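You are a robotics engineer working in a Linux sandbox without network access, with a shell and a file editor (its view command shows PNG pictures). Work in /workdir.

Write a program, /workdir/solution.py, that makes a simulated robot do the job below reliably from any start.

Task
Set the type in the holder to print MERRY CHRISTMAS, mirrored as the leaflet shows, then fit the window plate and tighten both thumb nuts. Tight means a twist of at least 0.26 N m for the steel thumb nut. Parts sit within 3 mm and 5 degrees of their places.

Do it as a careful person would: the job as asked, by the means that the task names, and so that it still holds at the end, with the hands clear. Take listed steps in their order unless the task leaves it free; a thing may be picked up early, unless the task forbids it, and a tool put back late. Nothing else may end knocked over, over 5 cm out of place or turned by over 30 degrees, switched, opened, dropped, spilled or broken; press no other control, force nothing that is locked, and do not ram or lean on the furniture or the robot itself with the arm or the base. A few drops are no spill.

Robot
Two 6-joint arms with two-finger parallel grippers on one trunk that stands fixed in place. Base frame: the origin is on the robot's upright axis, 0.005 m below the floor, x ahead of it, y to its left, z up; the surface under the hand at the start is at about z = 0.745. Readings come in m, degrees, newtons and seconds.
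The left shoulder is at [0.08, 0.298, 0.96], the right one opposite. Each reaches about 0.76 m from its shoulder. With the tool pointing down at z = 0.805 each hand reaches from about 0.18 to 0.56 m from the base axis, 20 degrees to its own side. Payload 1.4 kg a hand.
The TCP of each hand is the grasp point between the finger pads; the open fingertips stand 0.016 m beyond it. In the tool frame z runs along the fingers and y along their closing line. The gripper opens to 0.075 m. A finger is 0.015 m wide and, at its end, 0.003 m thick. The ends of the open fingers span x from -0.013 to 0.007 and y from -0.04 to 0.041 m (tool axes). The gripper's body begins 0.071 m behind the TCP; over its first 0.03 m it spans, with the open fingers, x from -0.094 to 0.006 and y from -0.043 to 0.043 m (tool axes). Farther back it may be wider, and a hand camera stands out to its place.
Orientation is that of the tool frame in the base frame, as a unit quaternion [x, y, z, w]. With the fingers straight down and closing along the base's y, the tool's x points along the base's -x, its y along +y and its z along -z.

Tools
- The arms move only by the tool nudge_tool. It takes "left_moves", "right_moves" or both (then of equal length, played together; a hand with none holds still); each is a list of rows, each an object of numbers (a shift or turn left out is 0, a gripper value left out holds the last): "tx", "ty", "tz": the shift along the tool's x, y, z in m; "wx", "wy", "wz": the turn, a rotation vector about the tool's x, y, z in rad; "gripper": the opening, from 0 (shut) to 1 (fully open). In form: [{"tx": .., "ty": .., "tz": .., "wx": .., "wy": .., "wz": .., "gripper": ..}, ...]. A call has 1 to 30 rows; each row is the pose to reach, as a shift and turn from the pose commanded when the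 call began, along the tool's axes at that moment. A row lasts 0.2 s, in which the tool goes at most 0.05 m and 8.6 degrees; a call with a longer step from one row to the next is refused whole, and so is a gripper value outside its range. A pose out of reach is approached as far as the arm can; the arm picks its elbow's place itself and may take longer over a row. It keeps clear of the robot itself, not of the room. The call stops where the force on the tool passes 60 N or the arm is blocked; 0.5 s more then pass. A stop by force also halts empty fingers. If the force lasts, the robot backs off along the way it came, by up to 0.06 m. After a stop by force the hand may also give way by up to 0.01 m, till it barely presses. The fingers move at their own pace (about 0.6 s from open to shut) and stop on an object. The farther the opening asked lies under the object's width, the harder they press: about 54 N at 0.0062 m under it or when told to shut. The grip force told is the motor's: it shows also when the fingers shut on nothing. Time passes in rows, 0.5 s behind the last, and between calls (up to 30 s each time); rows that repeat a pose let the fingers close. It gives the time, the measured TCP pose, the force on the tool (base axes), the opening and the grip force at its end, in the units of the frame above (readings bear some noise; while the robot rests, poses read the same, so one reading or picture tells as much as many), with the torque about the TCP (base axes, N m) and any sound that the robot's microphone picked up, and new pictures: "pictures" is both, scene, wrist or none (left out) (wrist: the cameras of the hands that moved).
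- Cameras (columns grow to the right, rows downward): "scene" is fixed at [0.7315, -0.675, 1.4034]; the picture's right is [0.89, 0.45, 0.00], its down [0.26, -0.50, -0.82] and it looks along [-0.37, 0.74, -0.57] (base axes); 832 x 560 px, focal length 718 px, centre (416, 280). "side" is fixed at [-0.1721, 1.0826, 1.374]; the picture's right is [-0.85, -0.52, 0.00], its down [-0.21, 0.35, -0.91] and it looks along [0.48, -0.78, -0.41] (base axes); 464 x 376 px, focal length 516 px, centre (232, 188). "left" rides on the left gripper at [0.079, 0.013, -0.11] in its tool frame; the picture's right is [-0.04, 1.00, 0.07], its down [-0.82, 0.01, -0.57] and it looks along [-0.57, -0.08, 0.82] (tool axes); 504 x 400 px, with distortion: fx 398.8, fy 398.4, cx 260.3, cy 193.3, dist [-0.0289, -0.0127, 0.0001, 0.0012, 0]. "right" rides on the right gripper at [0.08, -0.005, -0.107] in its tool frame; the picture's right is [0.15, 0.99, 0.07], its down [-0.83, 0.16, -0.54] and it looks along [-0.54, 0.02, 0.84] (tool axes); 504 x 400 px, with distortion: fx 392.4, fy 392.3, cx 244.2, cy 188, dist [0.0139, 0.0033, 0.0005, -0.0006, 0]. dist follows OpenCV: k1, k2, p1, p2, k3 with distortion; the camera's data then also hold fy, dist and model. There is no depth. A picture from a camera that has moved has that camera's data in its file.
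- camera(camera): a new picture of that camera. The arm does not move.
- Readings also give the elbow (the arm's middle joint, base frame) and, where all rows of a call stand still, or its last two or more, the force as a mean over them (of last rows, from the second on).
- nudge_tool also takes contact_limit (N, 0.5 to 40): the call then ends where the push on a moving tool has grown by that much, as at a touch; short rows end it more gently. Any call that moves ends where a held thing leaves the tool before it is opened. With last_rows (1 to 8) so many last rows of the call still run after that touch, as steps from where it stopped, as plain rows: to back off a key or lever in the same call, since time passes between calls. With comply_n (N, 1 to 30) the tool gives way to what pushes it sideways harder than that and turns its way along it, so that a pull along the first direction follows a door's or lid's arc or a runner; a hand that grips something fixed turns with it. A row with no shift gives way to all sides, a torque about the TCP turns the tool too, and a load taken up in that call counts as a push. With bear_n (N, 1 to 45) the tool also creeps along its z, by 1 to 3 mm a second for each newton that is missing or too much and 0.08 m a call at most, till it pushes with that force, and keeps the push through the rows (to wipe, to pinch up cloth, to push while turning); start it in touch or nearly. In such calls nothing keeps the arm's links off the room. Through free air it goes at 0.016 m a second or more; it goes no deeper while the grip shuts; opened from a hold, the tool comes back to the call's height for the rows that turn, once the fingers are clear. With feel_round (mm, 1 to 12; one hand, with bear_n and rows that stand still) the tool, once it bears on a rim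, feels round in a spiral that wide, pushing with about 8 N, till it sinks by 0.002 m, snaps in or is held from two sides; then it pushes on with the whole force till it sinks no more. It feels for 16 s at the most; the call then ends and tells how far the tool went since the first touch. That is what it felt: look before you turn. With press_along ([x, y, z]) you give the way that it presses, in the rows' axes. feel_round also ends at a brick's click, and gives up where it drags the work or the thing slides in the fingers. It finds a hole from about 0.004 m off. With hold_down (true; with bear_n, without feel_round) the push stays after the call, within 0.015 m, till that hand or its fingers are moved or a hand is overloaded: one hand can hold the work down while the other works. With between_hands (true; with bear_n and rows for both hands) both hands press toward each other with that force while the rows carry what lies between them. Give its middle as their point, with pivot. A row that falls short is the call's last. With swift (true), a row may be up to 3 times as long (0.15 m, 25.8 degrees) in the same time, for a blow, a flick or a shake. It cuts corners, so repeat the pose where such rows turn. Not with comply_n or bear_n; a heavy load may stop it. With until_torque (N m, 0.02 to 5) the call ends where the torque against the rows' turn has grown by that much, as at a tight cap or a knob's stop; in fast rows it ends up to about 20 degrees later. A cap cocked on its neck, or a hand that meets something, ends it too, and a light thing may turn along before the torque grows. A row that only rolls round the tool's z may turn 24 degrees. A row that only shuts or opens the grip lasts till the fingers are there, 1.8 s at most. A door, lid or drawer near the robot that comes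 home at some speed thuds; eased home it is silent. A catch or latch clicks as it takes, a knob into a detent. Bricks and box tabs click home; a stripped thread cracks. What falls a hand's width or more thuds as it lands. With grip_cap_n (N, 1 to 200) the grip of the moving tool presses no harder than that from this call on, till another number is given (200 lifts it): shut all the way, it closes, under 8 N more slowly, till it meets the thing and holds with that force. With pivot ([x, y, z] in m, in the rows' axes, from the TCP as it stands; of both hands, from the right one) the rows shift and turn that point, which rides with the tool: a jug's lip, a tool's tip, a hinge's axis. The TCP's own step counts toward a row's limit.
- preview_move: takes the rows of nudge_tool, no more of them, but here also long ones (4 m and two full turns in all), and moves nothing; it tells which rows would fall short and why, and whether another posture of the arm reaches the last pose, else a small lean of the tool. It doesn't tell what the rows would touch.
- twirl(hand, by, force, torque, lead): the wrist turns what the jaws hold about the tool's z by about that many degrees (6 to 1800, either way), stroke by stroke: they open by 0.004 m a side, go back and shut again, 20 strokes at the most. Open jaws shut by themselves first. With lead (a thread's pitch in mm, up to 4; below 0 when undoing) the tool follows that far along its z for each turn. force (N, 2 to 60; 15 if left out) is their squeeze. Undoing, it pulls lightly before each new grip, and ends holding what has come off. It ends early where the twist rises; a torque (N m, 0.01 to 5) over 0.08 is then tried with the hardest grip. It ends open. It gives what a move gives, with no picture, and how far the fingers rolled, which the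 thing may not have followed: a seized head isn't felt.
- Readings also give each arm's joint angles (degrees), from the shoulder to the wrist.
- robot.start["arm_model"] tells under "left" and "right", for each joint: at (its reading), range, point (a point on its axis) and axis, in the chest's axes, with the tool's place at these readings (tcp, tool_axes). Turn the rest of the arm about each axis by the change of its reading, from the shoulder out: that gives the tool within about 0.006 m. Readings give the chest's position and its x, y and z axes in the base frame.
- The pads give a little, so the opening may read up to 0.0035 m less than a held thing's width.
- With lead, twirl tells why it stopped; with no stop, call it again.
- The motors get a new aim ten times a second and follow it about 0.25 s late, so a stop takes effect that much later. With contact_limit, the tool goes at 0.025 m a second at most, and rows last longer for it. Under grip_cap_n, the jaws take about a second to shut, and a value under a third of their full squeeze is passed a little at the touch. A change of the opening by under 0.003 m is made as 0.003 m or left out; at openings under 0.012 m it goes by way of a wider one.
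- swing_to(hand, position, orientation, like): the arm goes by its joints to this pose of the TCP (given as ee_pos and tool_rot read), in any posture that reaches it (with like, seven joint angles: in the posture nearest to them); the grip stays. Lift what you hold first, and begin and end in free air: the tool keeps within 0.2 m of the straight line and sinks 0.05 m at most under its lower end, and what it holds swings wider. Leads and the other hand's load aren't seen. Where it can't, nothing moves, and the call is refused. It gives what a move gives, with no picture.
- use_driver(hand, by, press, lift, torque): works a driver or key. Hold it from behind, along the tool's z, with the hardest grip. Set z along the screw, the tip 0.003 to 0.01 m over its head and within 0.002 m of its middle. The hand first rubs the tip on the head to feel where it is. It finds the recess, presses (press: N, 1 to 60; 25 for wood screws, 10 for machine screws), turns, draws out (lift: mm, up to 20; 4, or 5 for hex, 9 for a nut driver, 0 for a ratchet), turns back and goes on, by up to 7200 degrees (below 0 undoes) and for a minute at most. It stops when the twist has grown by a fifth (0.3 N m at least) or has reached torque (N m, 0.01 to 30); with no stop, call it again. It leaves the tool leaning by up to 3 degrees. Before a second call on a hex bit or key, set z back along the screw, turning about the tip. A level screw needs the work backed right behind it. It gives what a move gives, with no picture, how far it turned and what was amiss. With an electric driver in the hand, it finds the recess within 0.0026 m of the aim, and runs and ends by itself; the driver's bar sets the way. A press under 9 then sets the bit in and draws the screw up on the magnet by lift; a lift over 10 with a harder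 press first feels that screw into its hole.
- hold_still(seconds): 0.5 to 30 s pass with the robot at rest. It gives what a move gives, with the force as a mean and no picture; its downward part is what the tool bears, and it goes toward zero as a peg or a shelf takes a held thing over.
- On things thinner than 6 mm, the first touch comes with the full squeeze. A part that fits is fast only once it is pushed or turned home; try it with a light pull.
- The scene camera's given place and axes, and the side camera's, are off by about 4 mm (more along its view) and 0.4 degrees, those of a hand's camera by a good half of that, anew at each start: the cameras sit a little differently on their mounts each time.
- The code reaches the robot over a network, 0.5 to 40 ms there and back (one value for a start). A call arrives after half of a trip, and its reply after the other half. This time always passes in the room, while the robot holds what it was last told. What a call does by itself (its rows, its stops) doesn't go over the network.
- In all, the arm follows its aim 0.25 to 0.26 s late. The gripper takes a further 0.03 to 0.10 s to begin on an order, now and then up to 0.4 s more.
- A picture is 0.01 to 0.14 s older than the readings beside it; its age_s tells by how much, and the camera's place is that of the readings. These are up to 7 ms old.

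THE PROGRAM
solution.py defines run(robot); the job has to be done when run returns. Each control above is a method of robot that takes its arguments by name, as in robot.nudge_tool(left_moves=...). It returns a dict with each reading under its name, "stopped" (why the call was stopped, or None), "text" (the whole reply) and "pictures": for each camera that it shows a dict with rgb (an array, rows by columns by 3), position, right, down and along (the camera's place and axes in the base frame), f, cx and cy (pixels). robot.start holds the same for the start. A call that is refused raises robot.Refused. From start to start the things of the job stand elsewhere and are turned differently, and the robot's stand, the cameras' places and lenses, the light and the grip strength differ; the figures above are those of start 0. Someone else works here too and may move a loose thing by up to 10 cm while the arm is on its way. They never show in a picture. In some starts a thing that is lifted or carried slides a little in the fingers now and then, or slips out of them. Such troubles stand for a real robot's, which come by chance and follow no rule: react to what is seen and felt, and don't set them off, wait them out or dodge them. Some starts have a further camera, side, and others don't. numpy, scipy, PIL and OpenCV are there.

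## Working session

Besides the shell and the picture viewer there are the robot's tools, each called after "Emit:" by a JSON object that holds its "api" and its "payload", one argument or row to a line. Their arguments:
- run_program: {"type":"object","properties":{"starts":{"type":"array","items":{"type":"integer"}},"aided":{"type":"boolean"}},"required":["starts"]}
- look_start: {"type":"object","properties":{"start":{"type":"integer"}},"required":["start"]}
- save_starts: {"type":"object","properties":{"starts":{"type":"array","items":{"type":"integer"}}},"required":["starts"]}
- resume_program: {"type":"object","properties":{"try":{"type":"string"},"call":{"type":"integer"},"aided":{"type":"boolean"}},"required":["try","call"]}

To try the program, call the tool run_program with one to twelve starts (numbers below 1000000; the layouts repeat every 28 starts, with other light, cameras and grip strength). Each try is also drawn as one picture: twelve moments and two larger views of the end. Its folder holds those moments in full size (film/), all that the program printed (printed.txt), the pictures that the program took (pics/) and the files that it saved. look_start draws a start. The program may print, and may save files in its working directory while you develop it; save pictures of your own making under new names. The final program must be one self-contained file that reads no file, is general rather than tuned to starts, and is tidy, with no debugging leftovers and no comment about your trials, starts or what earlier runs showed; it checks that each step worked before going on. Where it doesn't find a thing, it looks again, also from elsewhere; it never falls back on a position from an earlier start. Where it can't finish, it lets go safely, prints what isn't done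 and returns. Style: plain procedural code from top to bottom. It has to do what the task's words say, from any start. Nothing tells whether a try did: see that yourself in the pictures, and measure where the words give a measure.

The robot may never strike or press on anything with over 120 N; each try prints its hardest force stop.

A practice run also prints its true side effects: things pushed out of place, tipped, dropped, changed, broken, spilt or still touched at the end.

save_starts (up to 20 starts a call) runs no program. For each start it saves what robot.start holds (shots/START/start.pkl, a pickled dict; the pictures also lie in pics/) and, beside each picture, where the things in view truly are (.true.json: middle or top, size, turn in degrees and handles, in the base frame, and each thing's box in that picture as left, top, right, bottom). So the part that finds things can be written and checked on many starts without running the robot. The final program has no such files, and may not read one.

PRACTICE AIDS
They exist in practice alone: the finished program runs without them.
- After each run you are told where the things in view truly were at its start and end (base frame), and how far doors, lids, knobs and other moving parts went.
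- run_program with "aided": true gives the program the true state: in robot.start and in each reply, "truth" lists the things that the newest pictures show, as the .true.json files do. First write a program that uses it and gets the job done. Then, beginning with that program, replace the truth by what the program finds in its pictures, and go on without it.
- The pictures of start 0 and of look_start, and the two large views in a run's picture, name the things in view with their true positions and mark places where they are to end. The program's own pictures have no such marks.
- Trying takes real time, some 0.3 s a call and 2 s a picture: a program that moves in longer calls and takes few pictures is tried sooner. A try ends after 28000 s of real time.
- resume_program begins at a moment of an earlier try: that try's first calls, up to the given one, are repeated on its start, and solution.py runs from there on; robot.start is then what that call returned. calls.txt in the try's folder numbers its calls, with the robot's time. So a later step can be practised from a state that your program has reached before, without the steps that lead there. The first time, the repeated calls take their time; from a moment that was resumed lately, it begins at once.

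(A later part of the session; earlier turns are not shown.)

```bash
cd /workdir && wc -l src/*.py dev/*.py && cat src/a_head.py src/b_geometry.py
```

```text
    51 src/a_head.py
   150 src/b_geometry.py
   205 src/c_motion.py
   216 src/d_vision.py
   114 src/e_shapes.py
   133 src/f_calibrate.py
   239 src/g_recognise.py
   120 src/h_survey.py
   142 src/i_plan.py
   119 src/j_handle.py
   132 src/k_arrange.py
    91 src/l_type.py
    18 dev/build.py
    25 dev/e1.py
    21 dev/e2.py
     9 dev/e3.py
    14 dev/e4.py
    13 dev/e5.py
    13 dev/ed.py
    11 dev/f1.py
    17 dev/f2.py
    31 dev/f3.py
    19 dev/f4.py
     6 dev/f5.py
    14 dev/f6.py
    26 dev/f7.py
    32 dev/f8.py
     8 dev/f9.py
    24 dev/g1.py
    14 dev/g10.py
    17 dev/g11.py
    31 dev/g12.py
     7 dev/g13.py
    10 dev/g14.py
    31 dev/g15.py
     9 dev/g16.py
    16 dev/g2.py
     9 dev/g3.py
     9 dev/g4.py
    10 dev/g5.py
    19 dev/g6.py
    21 dev/g7.py
    32 dev/g8.py
    22 dev/g9.py
    68 dev/gridfit.py
    32 dev/kin.py
    48 dev/lib.py
    33 dev/logwrap.py
    70 dev/m1.py
    12 dev/mont.py
    22 dev/plot.py
    22 dev/t1.py
    13 dev/t2.py
    23 dev/t3.py
    26 dev/t4.py
    34 dev/t5.py
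    42 dev/t6.py
    51 dev/t7.py
    35 dev/t8.py
     8 dev/t9.py
     5 dev/tr.py
  2814 total
"""Set the type MERRY CHRISTMAS in its holder, fit the window plate and tighten both thumb nuts."""
import contextlib
import functools
import itertools

import cv2
import numpy as np
from numpy.lib.stride_tricks import sliding_window_view
from numpy.linalg import inv, norm
from scipy.optimize import least_squares
from scipy.spatial.transform import Rotation

MM, DEG = 0.001, np.pi / 180

# The far and the near row, each from the robot's right to its left, as the leaflet shows them. * is a snowflake.
ROWS = ("*MERRY*", "CHRISTMAS")

# The robot. Both arms are reckoned with the same joint signs, from an upright upper arm and a level forearm.
HANDS = ("left", "right")
OTHER = {"left": "right", "right": "left"}
SIDE = {"left": 1, "right": -1}
SHOULDER = {hand: np.array([0.06, 0.3 * SIDE[hand], 0.96]) for hand in HANDS}
JOINT_AXES = (2, 1, 1, 1, 0, 2)
LINKS = np.array([[0.02, 0, 0], [0, 0, 0.264], [0.245, 0, 0.06], [0, 0, -0.074], [0, 0, 0], [-0.044, 0, -0.1663]])
JOINT_RANGE = np.array([[-140, -86, -74, -176, -86, -116], [140, 116, 83, -4, 86, 116]]) * DEG
LINK_MASS = (0, 1.3, 1.0, 0.45, 0.4, 0.6)
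LINK_CENTRE = np.array([[0, 0, 0], [0, 0, 0.13], [0.12, 0, 0.03], [0.04, 0, -0.074], [0, 0, -0.035], [0, 0, -0.076]])
SAG = np.array([0, 0.06, -0.03, 0.55, 0.75, 0]) * DEG
PLAY = np.array([0.14, 0.04, 0.02, 0.02, 0.04, 0.06]) * DEG
LAG = np.array([0.1, 0.1, 0.07, 0.26, 0.27, 0.26])
FRICTION = np.array([0.6, 0.55, 0.55, 0.87, 0.93, 0.9]) * DEG
LOAD_FRICTION = np.array([0, 0.12, 0.1, 0, 0, 0]) * DEG
DROOP = np.array([0, -0.029, -0.025, 0, 0, 0]) * DEG
ERROR_SPREAD = np.r_[0.003, 0.003, 0.012, np.array([0.2, 0.3, 0.6, 0.3, 0.4, 0.6, 4, 3, 4]) * DEG, [0.25] * 6]
MOUNT_SPREAD = np.repeat((0.002, 0.25 * DEG), 3)
FULL_OPENING, GAPE = 0.075, 0.014
TIP = np.array([0, 0, 0.016])

# The work is reckoned in a frame in which the mat's top has this height; each arm is calibrated to that frame.
MAT_TOP = 0.748
TABLE_TOP = MAT_TOP - 0.008
TRAVEL_HEIGHT = MAT_TOP + 0.09

arms = {}
world = {}


class Unfinished(Exception):
    """A step of the job could not be done."""


# ---------------------------------------------------------------- geometry

def turn(vector):
    """Rotation matrices of rotation vectors."""
    vector = np.asarray(vector, float)
    return Rotation.from_rotvec(vector.reshape(-1, 3)).as_matrix().reshape(vector.shape[:-1] + (3, 3))


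def turn_vector(matrix):
    return Rotation.from_matrix(matrix).as_rotvec()


def shift(x=0.0, y=0.0, z=0.0):
    """Poses (4 x 4) of plain shifts."""
    xyz = np.stack(np.broadcast_arrays(x, y, z), -1)
    pose = np.zeros(xyz.shape[:-1] + (4, 4)) + np.eye(4)
    pose[..., :3, 3] = xyz
    return pose


def spin(axis, angle):
    """Poses (4 x 4) of plain turns about axis 0, 1 or 2."""
    a, b = (axis + 1) % 3, (axis + 2) % 3
    pose = np.zeros(np.shape(angle) + (4, 4)) + np.eye(4)
    pose[..., a, a] = pose[..., b, b] = np.cos(angle)
    pose[..., b, a] = np.sin(angle)
    pose[..., a, b] = -np.sin(angle)
    return pose


def pose_of(position, axes):
    pose = np.eye(4)
    pose[:3, :3], pose[:3, 3] = axes, position
    return pose


def displaced(pose, step):
    """The pose shifted by step[:3] and turned about its own origin by step[3:]."""
    return pose_of(pose[:3, 3] + step[:3], turn(step[3:]) @ pose[:3, :3])


def offset(pose, start):
    """The step that displaces start to pose."""
    return np.r_[pose[:3, 3] - start[:3, 3], turn_vector(pose[:3, :3] @ start[:3, :3].T)]


def apply(pose, points):
    return np.asarray(points) @ pose[:3, :3].T + pose[:3, 3]


def heading(pose):
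    return np.arctan2(pose[..., 1, 0], pose[..., 0, 0])


def wrap(angle, period=2 * np.pi):
    return (angle + period / 2) % period - period / 2


def tool_pose(position, yaw, pitch):
    """Fingers down, closing across the direction yaw and leaning along it by pitch."""
    return shift(*position) @ spin(2, yaw) @ spin(1, np.pi - pitch)


# ---------------------------------------------------------------- the arms' kinematics

def joint_frames(hand, q):
    """The frame of each of the six joints, and last that of the tool."""
    frames, pose = [], shift(*SHOULDER[hand])
    for j in range(6):
        pose = pose @ spin(JOINT_AXES[j], q[..., j])
        frames.append(pose)
        pose = pose @ shift(*LINKS[j])
    return frames + [pose @ spin(1, np.pi)]


def forward(hand, q):
    return joint_frames(hand, q)[-1]


def jacobian(hand, q, point=(0, 0, 0)):
    """Shift and turn of a point of the tool for each joint's turn."""
    frames = joint_frames(hand, q)
    axes = np.stack([frame[..., :3, axis] for frame, axis in zip(frames, JOINT_AXES)], -1)
    levers = (frames[-1] @ np.r_[point, 1])[..., :3, None] - np.stack([frame[..., :3, 3] for frame in frames[:6]], -1)
    return np.concatenate([np.cross(axes, levers, axis=-2), axes], -2)


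def inverse(hand, pose):
    """Joint angles of tool poses; for one that is too far the arm is all but straight."""
    axes = pose[..., :3, :3] * [-1, 1, -1]
    wrist = pose[..., :3, 3] - axes @ LINKS[5] - SHOULDER[hand]
    azimuth = np.arctan2(wrist[..., 1], wrist[..., 0])
    local = spin(2, -azimuth)[..., :3, :3] @ axes
    pitch = np.arctan2(local[..., 0, 2], local[..., 2, 2])
    side = -np.arcsin(np.clip(local[..., 1, 2], -1, 1))
    roll = np.arctan2(local[..., 1, 0], local[..., 1, 1])
    out = np.hypot(wrist[..., 0], wrist[..., 1]) - LINKS[0, 0] - LINKS[3, 2] * np.sin(pitch)
    up = wrist[..., 2] - LINKS[3, 2] * np.cos(pitch)
    upper, fore = LINKS[1, 2], norm(LINKS[2])
    cosine = (out ** 2 + up ** 2 - upper ** 2 - fore ** 2) / (2 * upper * fore)
    bend = np.arccos(np.clip(cosine, -1, np.cos(2 * DEG)))
    lift = np.arctan2(out, up) - np.arctan2(fore * np.sin(bend), upper + fore * np.cos(bend))
    elbow = bend - np.arctan2(LINKS[2, 0], LINKS[2, 2])
    return np.stack([azimuth, lift, elbow, pitch - lift - elbow, side, roll], -1)


def weight_torque(hand, q):
    """Roughly what the arm's own weight asks of each joint."""
    frames = joint_frames(hand, q)
    torque, mass, moment = np.zeros(np.shape(q)), 0.0, 0.0
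    for j in range(5, 0, -1):
        mass += LINK_MASS[j]
        moment = moment + LINK_MASS[j] * (frames[j] @ np.r_[LINK_CENTRE[j], 1])[..., :2]
        lever, axis = moment - mass * frames[j][..., :2, 3], frames[j][..., :2, JOINT_AXES[j]]
        torque[..., j] = 9.81 * (lever[..., 0] * axis[..., 1] - lever[..., 1] * axis[..., 0])
    return torque


def joint_errors(hand, q, errors):
    """What the joints are off by besides their fixed offsets: their sag, and a correction in the readings that
    makes up for the wrist's offsets at the tool and fades as the elbow straightens."""
    correction = np.array([0.227 * errors[9], -0.19 * errors[10], 0.0035 - 0.035 * errors[9], 0, -0.6 * DEG, 0])
    step = correction + np.zeros(np.shape(q))
    step[..., :3] += np.cross(correction[3:], forward(hand, q)[..., :3, 3] - [0.5, 0, MAT_TOP])
    change = np.linalg.solve(jacobian(hand, q), step[..., None])[..., 0]
    change *= 8 * DEG / np.maximum(np.abs(change).max(-1, keepdims=True), 8 * DEG)
    return change + SAG * (1 + errors[12:18]) * weight_torque(hand, q)


def true_pose(hand, q, errors):
    """Where the tool truly is at the readings q. errors: of the arm's base (6), joints (6) and sag (6)."""
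    q = q + errors[6:12]
    return base_error(errors) @ forward(hand, q + joint_errors(hand, q, errors))


def base_error(errors):
    return displaced(shift(0.5, 0, MAT_TOP), errors[:6]) @ shift(-0.5, 0, -MAT_TOP)


def readings_for(hand, pose, rounds=4):
    """The joint readings at which the tool truly has these poses, and their room to the limits."""
    errors = arms[hand]["errors"]
    true = q = inverse(hand, inv(base_error(errors)) @ pose)
    for _ in range(rounds):
        q = true - joint_errors(hand, np.clip(q, *JOINT_RANGE), errors)
    q = q - errors[6:12]
    room = np.minimum(q - JOINT_RANGE[0], JOINT_RANGE[1] - q).min(-1)
    return q, np.minimum(room, true[..., 2] - JOINT_RANGE[0, 2])
```

```bash
cd /workdir && cat src/c_motion.py src/d_vision.py
```

```text
# ---------------------------------------------------------------- the hands' shape

def finger_points():
    """Points all over one finger, from its inner face at y = 0."""
    points = []
    for depth in np.r_[0:32:4, 34:91:8] * MM:
        flare = np.interp(depth, (0, 0.03, 0.05, 0.06, 0.066), (0.0055, 0.033, 0.054, 0.072, 0.094))
        thickness = np.interp(depth, (0, 0.028, 0.07), (0.002, 0.007, 0.022))
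        points += [(x, y, TIP[2] - depth) for x in np.linspace(-flare, 0.006, 4 + int(flare / 0.011))
                   for y in (0, thickness)]
    return np.array(points)


FINGER = finger_points()
CORNERS = np.array(list(itertools.product((-1, 1), repeat=3)))
CAMERA_BODY = np.vstack([CORNERS * 0.577, np.eye(3), -np.eye(3)]) * [0.014, 0.02, 0.014] + [0.008, 0, -0.02]
GRIPPER_BODY = CORNERS * [0.05, 0.043, 0.015] - [0.044, 0, 0.086]


def fingers(width):
    return [(FINGER + [0, width / 2, 0]) * [1, side, 1] for side in (1, -1)]


def hand_points(hand, width):
    return np.vstack(fingers(width) + [arms[hand]["camera"][:3, 3] + CAMERA_BODY, GRIPPER_BODY])


def hand_places(hand, poses, width):
    return hand_points(hand, width) @ np.swapaxes(poses[..., :3, :3], -1, -2) + poses[..., None, :3, 3]


def lowest(hand, poses, width=FULL_OPENING):
    return (poses[..., 2, :3] @ hand_points(hand, width).T).min(-1) + poses[..., 2, 3]


# ---------------------------------------------------------------- moving

def take_readings(reply):
    for hand in HANDS:
        arm, side = arms[hand], SIDE[hand]
        q = (np.delete(reply[hand + "_joint angles"], 2) - [0, 0, 90, 90, 90, 0]) * DEG * [-side, 1, 1, 1, side, side]
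        slope = jacobian(hand, q)[:3]
        miss = reply[hand + "_ee_pos"] - forward(hand, q)[:3, 3]
        arm["q"] = q = q + slope.T @ np.linalg.solve(slope @ slope.T + 0.01 * np.eye(3), miss)
        arm["links"] = np.clip(arm.get("links", q), q - PLAY, q + PLAY)
        arm["width"] = reply[hand + "_gripper_width"]
        arm["torque"] = np.array(reply[hand + "_ft_torque"])
    return reply


def tool(hand):
    return true_pose(hand, arms[hand]["links"], arms[hand]["errors"])


def swing(hand, pose):
    """Go to a pose as the motors read it; this also makes the commanded pose known."""
    take_readings(world["robot"].swing_to(hand=hand, position=pose[:3, 3].tolist(),
                                          orientation=Rotation.from_matrix(pose[:3, :3]).as_quat().tolist()))
    arms[hand].update(command=pose, aim=inverse(hand, pose))


def command(hand, joint_rows, width=None, **options):
    """Give the motors a list of aims, one for each row."""
    arm, poses = arms[hand], []
    for pose in forward(hand, np.asarray(joint_rows)):
        last = poses[-1] if poses else arm["command"]
        step = offset(pose, last)
        parts = 1 + int(max(norm(step[:3]) / 0.049, norm(step[3:]) / (8.4 * DEG)))
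        poses += [displaced(last, step * (k + 1) / parts) for k in range(parts)]
    while poses:
        back, rows = inv(arm["command"]), []
        while poses and len(rows) < 30:
            step = offset(back @ poses[0], np.eye(4))
            if norm(step[3:]) > 2.0:
                break
            rows.append(dict(zip(("tx", "ty", "tz", "wx", "wy", "wz"), step.round(7).tolist())))
            arm["command"] = poses.pop(0)
        if width is not None:
            rows[0]["gripper"] = float(np.clip(width / FULL_OPENING, 0, 1))
        reply = take_readings(world["robot"].nudge_tool(**{hand + "_moves": rows}, **options))
        if reply["stopped"] or "out of reach" in reply["text"]:
            arm.update(command=forward(hand, arm["q"]), aim=arm["q"])
            with contextlib.suppress(world["robot"].Refused):
                swing(hand, arm["command"])
            return reply
    arm["aim"] = np.array(joint_rows[-1])
    return reply


def dead_band(hand, q):
    """The middle and the half width of the band of aims in which friction keeps each joint still."""
    load = weight_torque(hand, q)
    back, forth = arms[hand]["drag"]
    return DROOP * load + (back + forth) / 2, FRICTION + LOAD_FRICTION * np.abs(load) + (forth - back) / 2


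def follow(hand, path, width=None):
    """Lead the joints along a path, one point a row, aiming ahead by their friction and lag."""
    path = np.vstack([arms[hand]["q"], path])
    speed = np.gradient(np.vstack([path[0], path, path[-1]]), axis=0)[1:-1] / 0.2
    middle, friction = dead_band(hand, path)
    rows = path + middle + friction * np.tanh(speed / (0.1 * DEG)) + LAG * speed
    return command(hand, np.clip(np.vstack([rows, path[-1] + middle[-1]]), *JOINT_RANGE), width)


def grip(hand, width, force=200):
    """Open or shut the fingers while the arm stays as it is."""
    command(hand, [arms[hand]["aim"]] * 3, width, grip_cap_n=force)
    return arms[hand]["width"]


def miss_of(hand, links, goal, point):
    there = shift(*point)
    return offset(goal @ there, true_pose(hand, links, arms[hand]["errors"]) @ there)


def step_to(hand, goal, slack, point=TIP, pace=0.006, width=None):
    """One short move. The big joints stick and slip, so it uses as few of them as the slack allows.

    slack: how far the point may end off sideways and in height, and the tool in tilt and in yaw."""
    arm, allowed = arms[hand], np.repeat(slack, (2, 1, 2, 1))
    for big in ((), (1,), (0,), (0, 1), (1, 2), (0, 1, 2)):
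        joints, links = list(big) + [3, 4, 5], arm["links"].copy()
        for _ in range(3):
            slope = jacobian(hand, links + arm["errors"][6:12], point)[:, joints] / allowed[:, None]
            pull = slope.T @ (miss_of(hand, links, goal, point) / allowed)
            links[joints] += np.linalg.solve(slope.T @ slope + 100 * np.eye(len(joints)), pull)
        if np.abs(miss_of(hand, links, goal, point) / allowed).max() < 0.8:
            break
    change = links - arm["links"]
    start, moving = arm["q"], np.abs(change) > 0.03 * DEG
    target = np.clip(np.where(moving, links + PLAY * np.sign(change), start), *JOINT_RANGE)
    rows = 1 + int(max(norm(miss_of(hand, arm["links"], goal, point)[:3]), 0.1 * np.abs(change).max()) / pace)
    follow(hand, np.linspace(start, target, rows + 1)[1:], width)
    return target - start, arm["q"] - start


def steer(hand, goal, slack, point=TIP, tries=6):
    """Bring the tool to a pose close by in free air, learning the joints' friction on the way."""
    arm = arms[hand]
    for count in range(tries + 1):
        there = np.all(np.abs(miss_of(hand, arm["links"], goal, point)) < np.repeat(slack, (2, 1, 2, 1)))
        dbg("   steer", miss_of(hand, arm["links"], goal, point) / np.repeat((MM, DEG), 3))
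        if there or count == tries:
            return there
        wanted, got = step_to(hand, goal, slack, point)
        short = np.clip(wanted - got, -0.4 * DEG, 0.4 * DEG) * [wanted < -0.05 * DEG, wanted > 0.05 * DEG]
        arm["drag"] = np.clip(arm["drag"] + 0.3 * short, -0.6 * DEG, 0.6 * DEG)


def raised(hand, pose):
    """The pose lifted clear of everything on the table; far out, it also comes a little nearer."""
    lift = max(TRAVEL_HEIGHT - lowest(hand, pose), 0)
    inward = (SHOULDER[hand] - pose[:3, 3]) * [1, 1, 0]
    poses = shift(*(np.linspace(0, lift, 6)[:, None] * inward / norm(inward) + [0, 0, lift]).T) @ pose
    return poses[np.minimum(readings_for(hand, poses)[1], 10 * DEG).argmax()]


def travel(hand, goal, width=None):
    """Up, across above the things, and down to the goal."""
    arm, start = arms[hand], tool(hand)
    up = readings_for(hand, np.linspace(start, raised(hand, start), 4))[0]
    down = readings_for(hand, np.linspace(raised(hand, goal), goal, 4))[0]
    across = np.linspace(up[-1], down[0], 12)[1:-1]
    poses = true_pose(hand, across, arm["errors"])
    across[:, 1] -= np.maximum(TRAVEL_HEIGHT - lowest(hand, poses), 0) / norm(poses[:, :2, 3] - SHOULDER[hand][:2], axis=1)
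    path = np.clip(np.vstack([arm["q"], up[1:], across, down]), *JOINT_RANGE)
    poses = forward(hand, path)
    steps = np.array([offset(b, a) for a, b in zip(poses, poses[1:])])
    effort = np.max([norm(steps[:, :3] / [0.04, 0.04, 0.02], axis=1), norm(steps[:, 3:], axis=1) / (6.5 * DEG),
                     np.abs(np.diff(path, axis=0)).max(1) / (8 * DEG)], axis=0)
    effort = np.r_[0, np.cumsum(effort + 1e-6)]
    rows = np.arange(int(effort[-1]) + 3)
    progress = np.cumsum(np.minimum(np.minimum(rows + 1, rows[::-1] + 0.4), 3))
    progress *= effort[-1] / progress[-1]
    follow(hand, np.array([np.interp(progress, effort, joint) for joint in path.T]).T, width)
    arm["links"] = arm["q"]


def rest_pose(hand):
    return tool_pose((0.24, 0.53 * SIDE[hand], 0.92), 40 * DEG * SIDE[hand], 10 * DEG)


def work_with(hand):
    """Get the other hand out of the way."""
    other = OTHER[hand]
    if norm(offset(rest_pose(other), tool(other))[:3]) > 0.05:
        travel(other, rest_pose(other))


def wake(robot):
    world.clear()
    world.update(robot=robot, unit=1.03 * MM, things=[], reserved=[], sightings=[])
    for hand in HANDS:
        picture = robot.start["pictures"][hand]
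        axes = Rotation.from_matrix(np.c_[picture["right"], picture["down"], picture["along"]]).as_matrix()
        read = pose_of(robot.start[hand + "_ee_pos"], Rotation.from_quat(robot.start[hand + "_tool_rot"]).as_matrix())
        mount = inv(read) @ pose_of(picture["position"], axes)
        arms[hand] = {"mount": mount, "camera": mount, "errors": np.zeros(18), "drag": np.zeros((2, 6)),
                      "optics": optics_of(picture)}
    for hand in HANDS:
        swing(hand, rest_pose(hand))
    take_readings(robot.hold_still(seconds=0.5))


# ---------------------------------------------------------------- pictures

def optics_of(picture):
    lens = [[picture["f"], 0, picture["cx"] - 0.5], [0, picture.get("fy", picture["f"]), picture["cy"] - 0.5], [0, 0, 1]]
    return {"lens": np.array(lens), "dist": np.array(picture.get("dist", np.zeros(5)), float),
            "free": np.pad(np.ones(np.subtract(picture["rgb"].shape[:2], 6), np.float32), 3)}


def view_of(picture, pose):
    """A picture with its lens, its place and its brightness slopes."""
    rgb = picture["rgb"].astype(np.float32)
    soft = cv2.GaussianBlur(rgb, (0, 0), 0.8)
    level = np.sqrt((cv2.blur(rgb.mean(2), (21, 21)) + 10) / 100)[..., None]
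    return dict(optics_of(picture), pose=pose, rgb=cv2.GaussianBlur(rgb, (0, 0), 0.5),
                du=cv2.Sobel(soft, -1, 1, 0) / (8 * level), dv=cv2.Sobel(soft, -1, 0, 1) / (8 * level))


def blot(mask, pixels):
    outline = cv2.convexHull(pixels.round().astype(np.int32))
    cv2.fillConvexPoly(mask, outline, 0)
    cv2.polylines(mask, [outline], True, 0, 9)


def past_fingers(hand, width):
    """The part of a hand's picture that the hand itself leaves free."""
    view = dict(arms[hand]["optics"], pose=arms[hand]["camera"])
    free = view["free"].copy()
    for points in fingers(width) + [CORNERS * [0.05, 0.06, 0.01] - [0.043, 0, 0.079]]:
        blot(free, project(view, points))
    return free


def look(hand):
    arm = arms[hand]
    view = view_of(world["robot"].camera(camera=hand)["pictures"][hand], tool(hand) @ arm["camera"])
    return dict(view, free=past_fingers(hand, arm["width"]), hand=hand, links=arm["links"])


def project(view, points):
    """Pixels of points; those behind or far beside the camera land outside the picture."""
    local = (points - view["pose"][:3, 3]) @ view["pose"][:3, :3]
    depth = np.maximum(local[..., 2], 1e-4)
    x, y = np.clip(local[..., 0] / depth, -1.1, 1.1), np.clip(local[..., 1] / depth, -1.1, 1.1)
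    k1, k2, p1, p2, _ = view["dist"]
    r2 = x * x + y * y
    bulge = 1 + r2 * (k1 + k2 * r2)
    x, y = x * bulge + 2 * p1 * x * y + p2 * (r2 + 2 * x * x), y * bulge + p1 * (r2 + 2 * y * y) + 2 * p2 * x * y
    lens = view["lens"]
    return np.stack([x * lens[0, 0] + lens[0, 2], y * lens[1, 1] + lens[1, 2]], -1)


def sight_lines(view, pixels):
    flat = cv2.undistortPoints(np.asarray(pixels, float).reshape(-1, 1, 2), view["lens"], view["dist"])[:, 0]
    return np.c_[flat, np.ones(len(flat))] @ view["pose"][:3, :3].T


def sample(image, pixels):
    """The image's values at pixels, 0 outside it."""
    flat = pixels.reshape(-1, 2).astype(np.float32)
    padded = np.zeros((len(flat) // 1024 + 1, 1024, 2), np.float32)
    padded.reshape(-1, 2)[:len(flat)] = flat
    values = cv2.remap(image, padded, None, cv2.INTER_LINEAR).reshape((-1,) + image.shape[2:])
    return values[:len(flat)].reshape(pixels.shape[:-1] + image.shape[2:])


def redness(rgb):
    """Above 0 for wood, well below 0 for the mat."""
    return (rgb[..., 0] - rgb[..., 1]) / (rgb[..., 0] + rgb[..., 1] + 10)


def level_grid(low, high, z, step):
    """Points of a level plane: x grows with the row, y with the column."""
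    x, y = np.meshgrid(np.arange(low[0], high[0], step), np.arange(low[1], high[1], step), indexing="ij")
    return np.stack([x, y, np.full_like(x, z)], -1)


def behind(eye, points, boxes, slack=0.2 * MM):
    """Which points are hidden from the eye by boxes (pairs of corners), all in one frame."""
    pace = (1 / (points - eye + 1e-12)).T
    a, b = (boxes[:, 0] + slack - eye)[..., None] * pace, (boxes[:, 1] - slack - eye)[..., None] * pace
    enter, leave = np.minimum(a, b).max(1), np.maximum(a, b).min(1)
    return ((enter < leave) & (enter < 1) & (leave > 0)).any(0)


def in_sight(view, shape, pose, covers=()):
    """The edge points of a shape at pose that the view shows. covers: (boxes, pose) of things in the way."""
    eye = view["pose"][:3, 3]
    own_eye, edges = apply(inv(pose), eye), shape["edges"]
    towards = own_eye - edges[:, :3]
    facing = (towards * edges[:, 6:9]).sum(1) >= 0.17 * norm(towards, axis=1) * norm(edges[:, 6:9], axis=1)
    edges = edges[facing & (sample(view["free"], project(view, apply(pose, edges[:, :3]))) > 0.99)]
    edges = edges[~behind(own_eye, edges[:, :3], shape["boxes"])]
    for boxes, place in covers:
        back = inv(place)
        edges = edges[~behind(apply(back, eye), apply(back @ pose, edges[:, :3]), boxes, -0.7 * MM)]
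    return edges


def edge_pixels(view, edges, pose):
    """Points, pixels and pixel normals (to the darker side, if one is known) of edge points."""
    points = apply(pose, edges[:, :3])
    pixels = project(view, points)
    along = project(view, points + 1e-4 * edges[:, 3:6] @ pose[:3, :3].T) - pixels
    return points, pixels, along[:, ::-1] * [-1, 1] / (norm(along, axis=1)[:, None] + 1e-12)


def edge_strength(view, pixels, normals, signed):
    """How strong an edge runs through each pixel across its normal."""
    du, dv = sample(view["du"], pixels), sample(view["dv"], pixels)
    nu, nv = normals[..., :1].astype(np.float32), normals[..., 1:].astype(np.float32)
    across, along = du * nu + dv * nv, du * nv - dv * nu
    size = np.sqrt(np.einsum("...k,...k", across, across) / 2.5)
    return np.where(signed, -across[..., 0], size), np.sqrt(np.einsum("...k,...k", along, along) / 2.5)


def edge_merit(view, pixels, normals, signed):
    across, along = edge_strength(view, pixels, normals, signed)
    clear = np.maximum(across - 1.5 * along - 0.4, 0)
    return clear / (clear + 1.5)


def merits(views, shape, pose, shifts, covers=()):
    """How well (0 to 1) the shape's edges are borne out at the pose moved by each of the shifts."""
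    total, count = np.zeros(len(shifts)), 0.1 * len(shape["edges"])
    for view in views:
        edges = in_sight(view, shape, pose, covers)
        if len(edges):
            points, _, normals = edge_pixels(view, edges, pose)
            pixels = project(view, points + shifts[:, None])
            total += edge_merit(view, pixels, normals, edges[:, 6:9].any(1)).sum(1)
            count += len(edges)
    return total / count


def merit(views, shape, pose, covers=()):
    return merits(views, shape, pose, np.zeros((1, 3)), covers)[0]


def edge_matches(view, edges, pose, reach):
    """Points and normals of edge points, the picture's edge nearest to each, and the weight of that match."""
    points, pixels, normals = edge_pixels(view, edges, pose)
    steps = np.arange(-reach - 0.5, reach + 0.6, 0.5)
    line = pixels[:, None] + steps[:, None] * normals[:, None]
    across, along = edge_strength(view, line, normals[:, None], edges[:, 6:9].any(1)[:, None])
    left, middle, right = across[:, :-2], across[:, 1:-1], across[:, 2:]
    clear = np.maximum(middle - along[:, 1:-1] - 0.4, 0) * ((middle >= left) & (middle > right))
    best = (np.sqrt(clear) * np.exp(-(steps[1:-1] / reach) ** 2)).argmax(1)
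    left, middle, right, clear = (a[np.arange(len(best)), best] for a in (left, middle, right, clear))
    found = steps[best + 1] + 0.25 * np.clip((right - left) / np.maximum(2 * middle - left - right, 1e-6), -1, 1)
    return points, normals, pixels + found[:, None] * normals, clear / (clear + 2.5)


def fit(views, shape, pose, spread, reaches=(4, 2.5, 1.5), covers=(), axes=np.eye(3), prior=None):
    """Refine a pose on the edges in the views. spread: how far it may be off, in shift and turn about axes.

    Gives the pose and the information matrix that the pictures alone lend it."""
    prior = pose if prior is None else prior
    frame = np.kron(np.eye(2), axes)
    firmness = frame @ np.diag(1 / np.square(spread)) @ frame.T
    information = np.zeros((6, 6))
    for reach in reaches:
        seen = [(view, in_sight(view, shape, pose, covers)) for view in views]
        matches = [(view, edges[:, :3]) + edge_matches(view, edges, pose, reach)[1:] for view, edges in seen if len(edges)]
        for _ in range(3):
            information, pull = np.zeros((6, 6)), firmness @ offset(prior, pose)
            for view, own, normals, found, weight in matches:
                points = apply(pose, own)
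                pixels = project(view, points + 1e-5 * np.eye(4, 3)[:, None])
                slope = ((pixels[:3] - pixels[3]) * normals).sum(2).T / 1e-5
                slope = np.c_[slope, np.cross(points - pose[:3, 3], slope)]
                miss = ((found - pixels[3]) * normals).sum(1)
                trust = weight / (1 + (miss / (0.4 * reach)) ** 2) / 0.7 ** 2
                information += (slope * trust[:, None]).T @ slope
                pull += slope.T @ (trust * miss)
            pose = displaced(pose, np.linalg.solve(information + firmness, pull))
    return pose, information


def edge_line(start, end, step, face=(0, 0, 0)):
    """Edge points: place, direction and, where the face to its left is the brighter one, that face's normal."""
    start, end = np.array(start, float), np.array(end, float)
    length = norm(end - start) + 1e-9
    count = max(1, round(length / step))
    places = start + (np.arange(count)[:, None] + 0.5) / count * (end - start)
    return np.c_[places, np.tile(np.r_[(end - start) / length, face], (count, 1))]


def edge_loop(corners, z, step, face=(0, 0, 0)):
    return np.vstack([edge_line((*a, z), (*b, z), step, face) for a, b in zip(corners, corners[1:] + corners[:1])])


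def rectangle(half_x, half_y, y=0.0):
    return [(-half_x, y - half_y), (half_x, y - half_y), (half_x, y + half_y), (-half_x, y + half_y)]


def circle(radius, count, x=0.0):
    return [(x + radius * np.cos(a), radius * np.sin(a)) for a in np.arange(count) * 2 * np.pi / count]


def box(half_x, half_y, bottom, top, x=0.0, y=0.0):
    return np.array([[x - half_x, y - half_y, bottom], [x + half_x, y + half_y, top]])


def shape_of(edges, boxes, unit):
    boxes = np.array(boxes) * unit
    corners = np.vstack([(low + high) / 2 + CORNERS * (high - low) / 2 for low, high in boxes])
    middle = (corners.min(0) + corners.max(0)) / 2
    return {"edges": np.vstack(edges) * np.r_[[unit] * 3, [1] * 6], "boxes": boxes, "corners": corners, "middle": middle,
            "radius": norm(corners - middle, axis=1).max()}


def square_shifts(reach, step):
    line = np.arange(-round(reach / step), round(reach / step) + 1) * step
    return np.array([(x, y, 0) for x in line for y in line])
```

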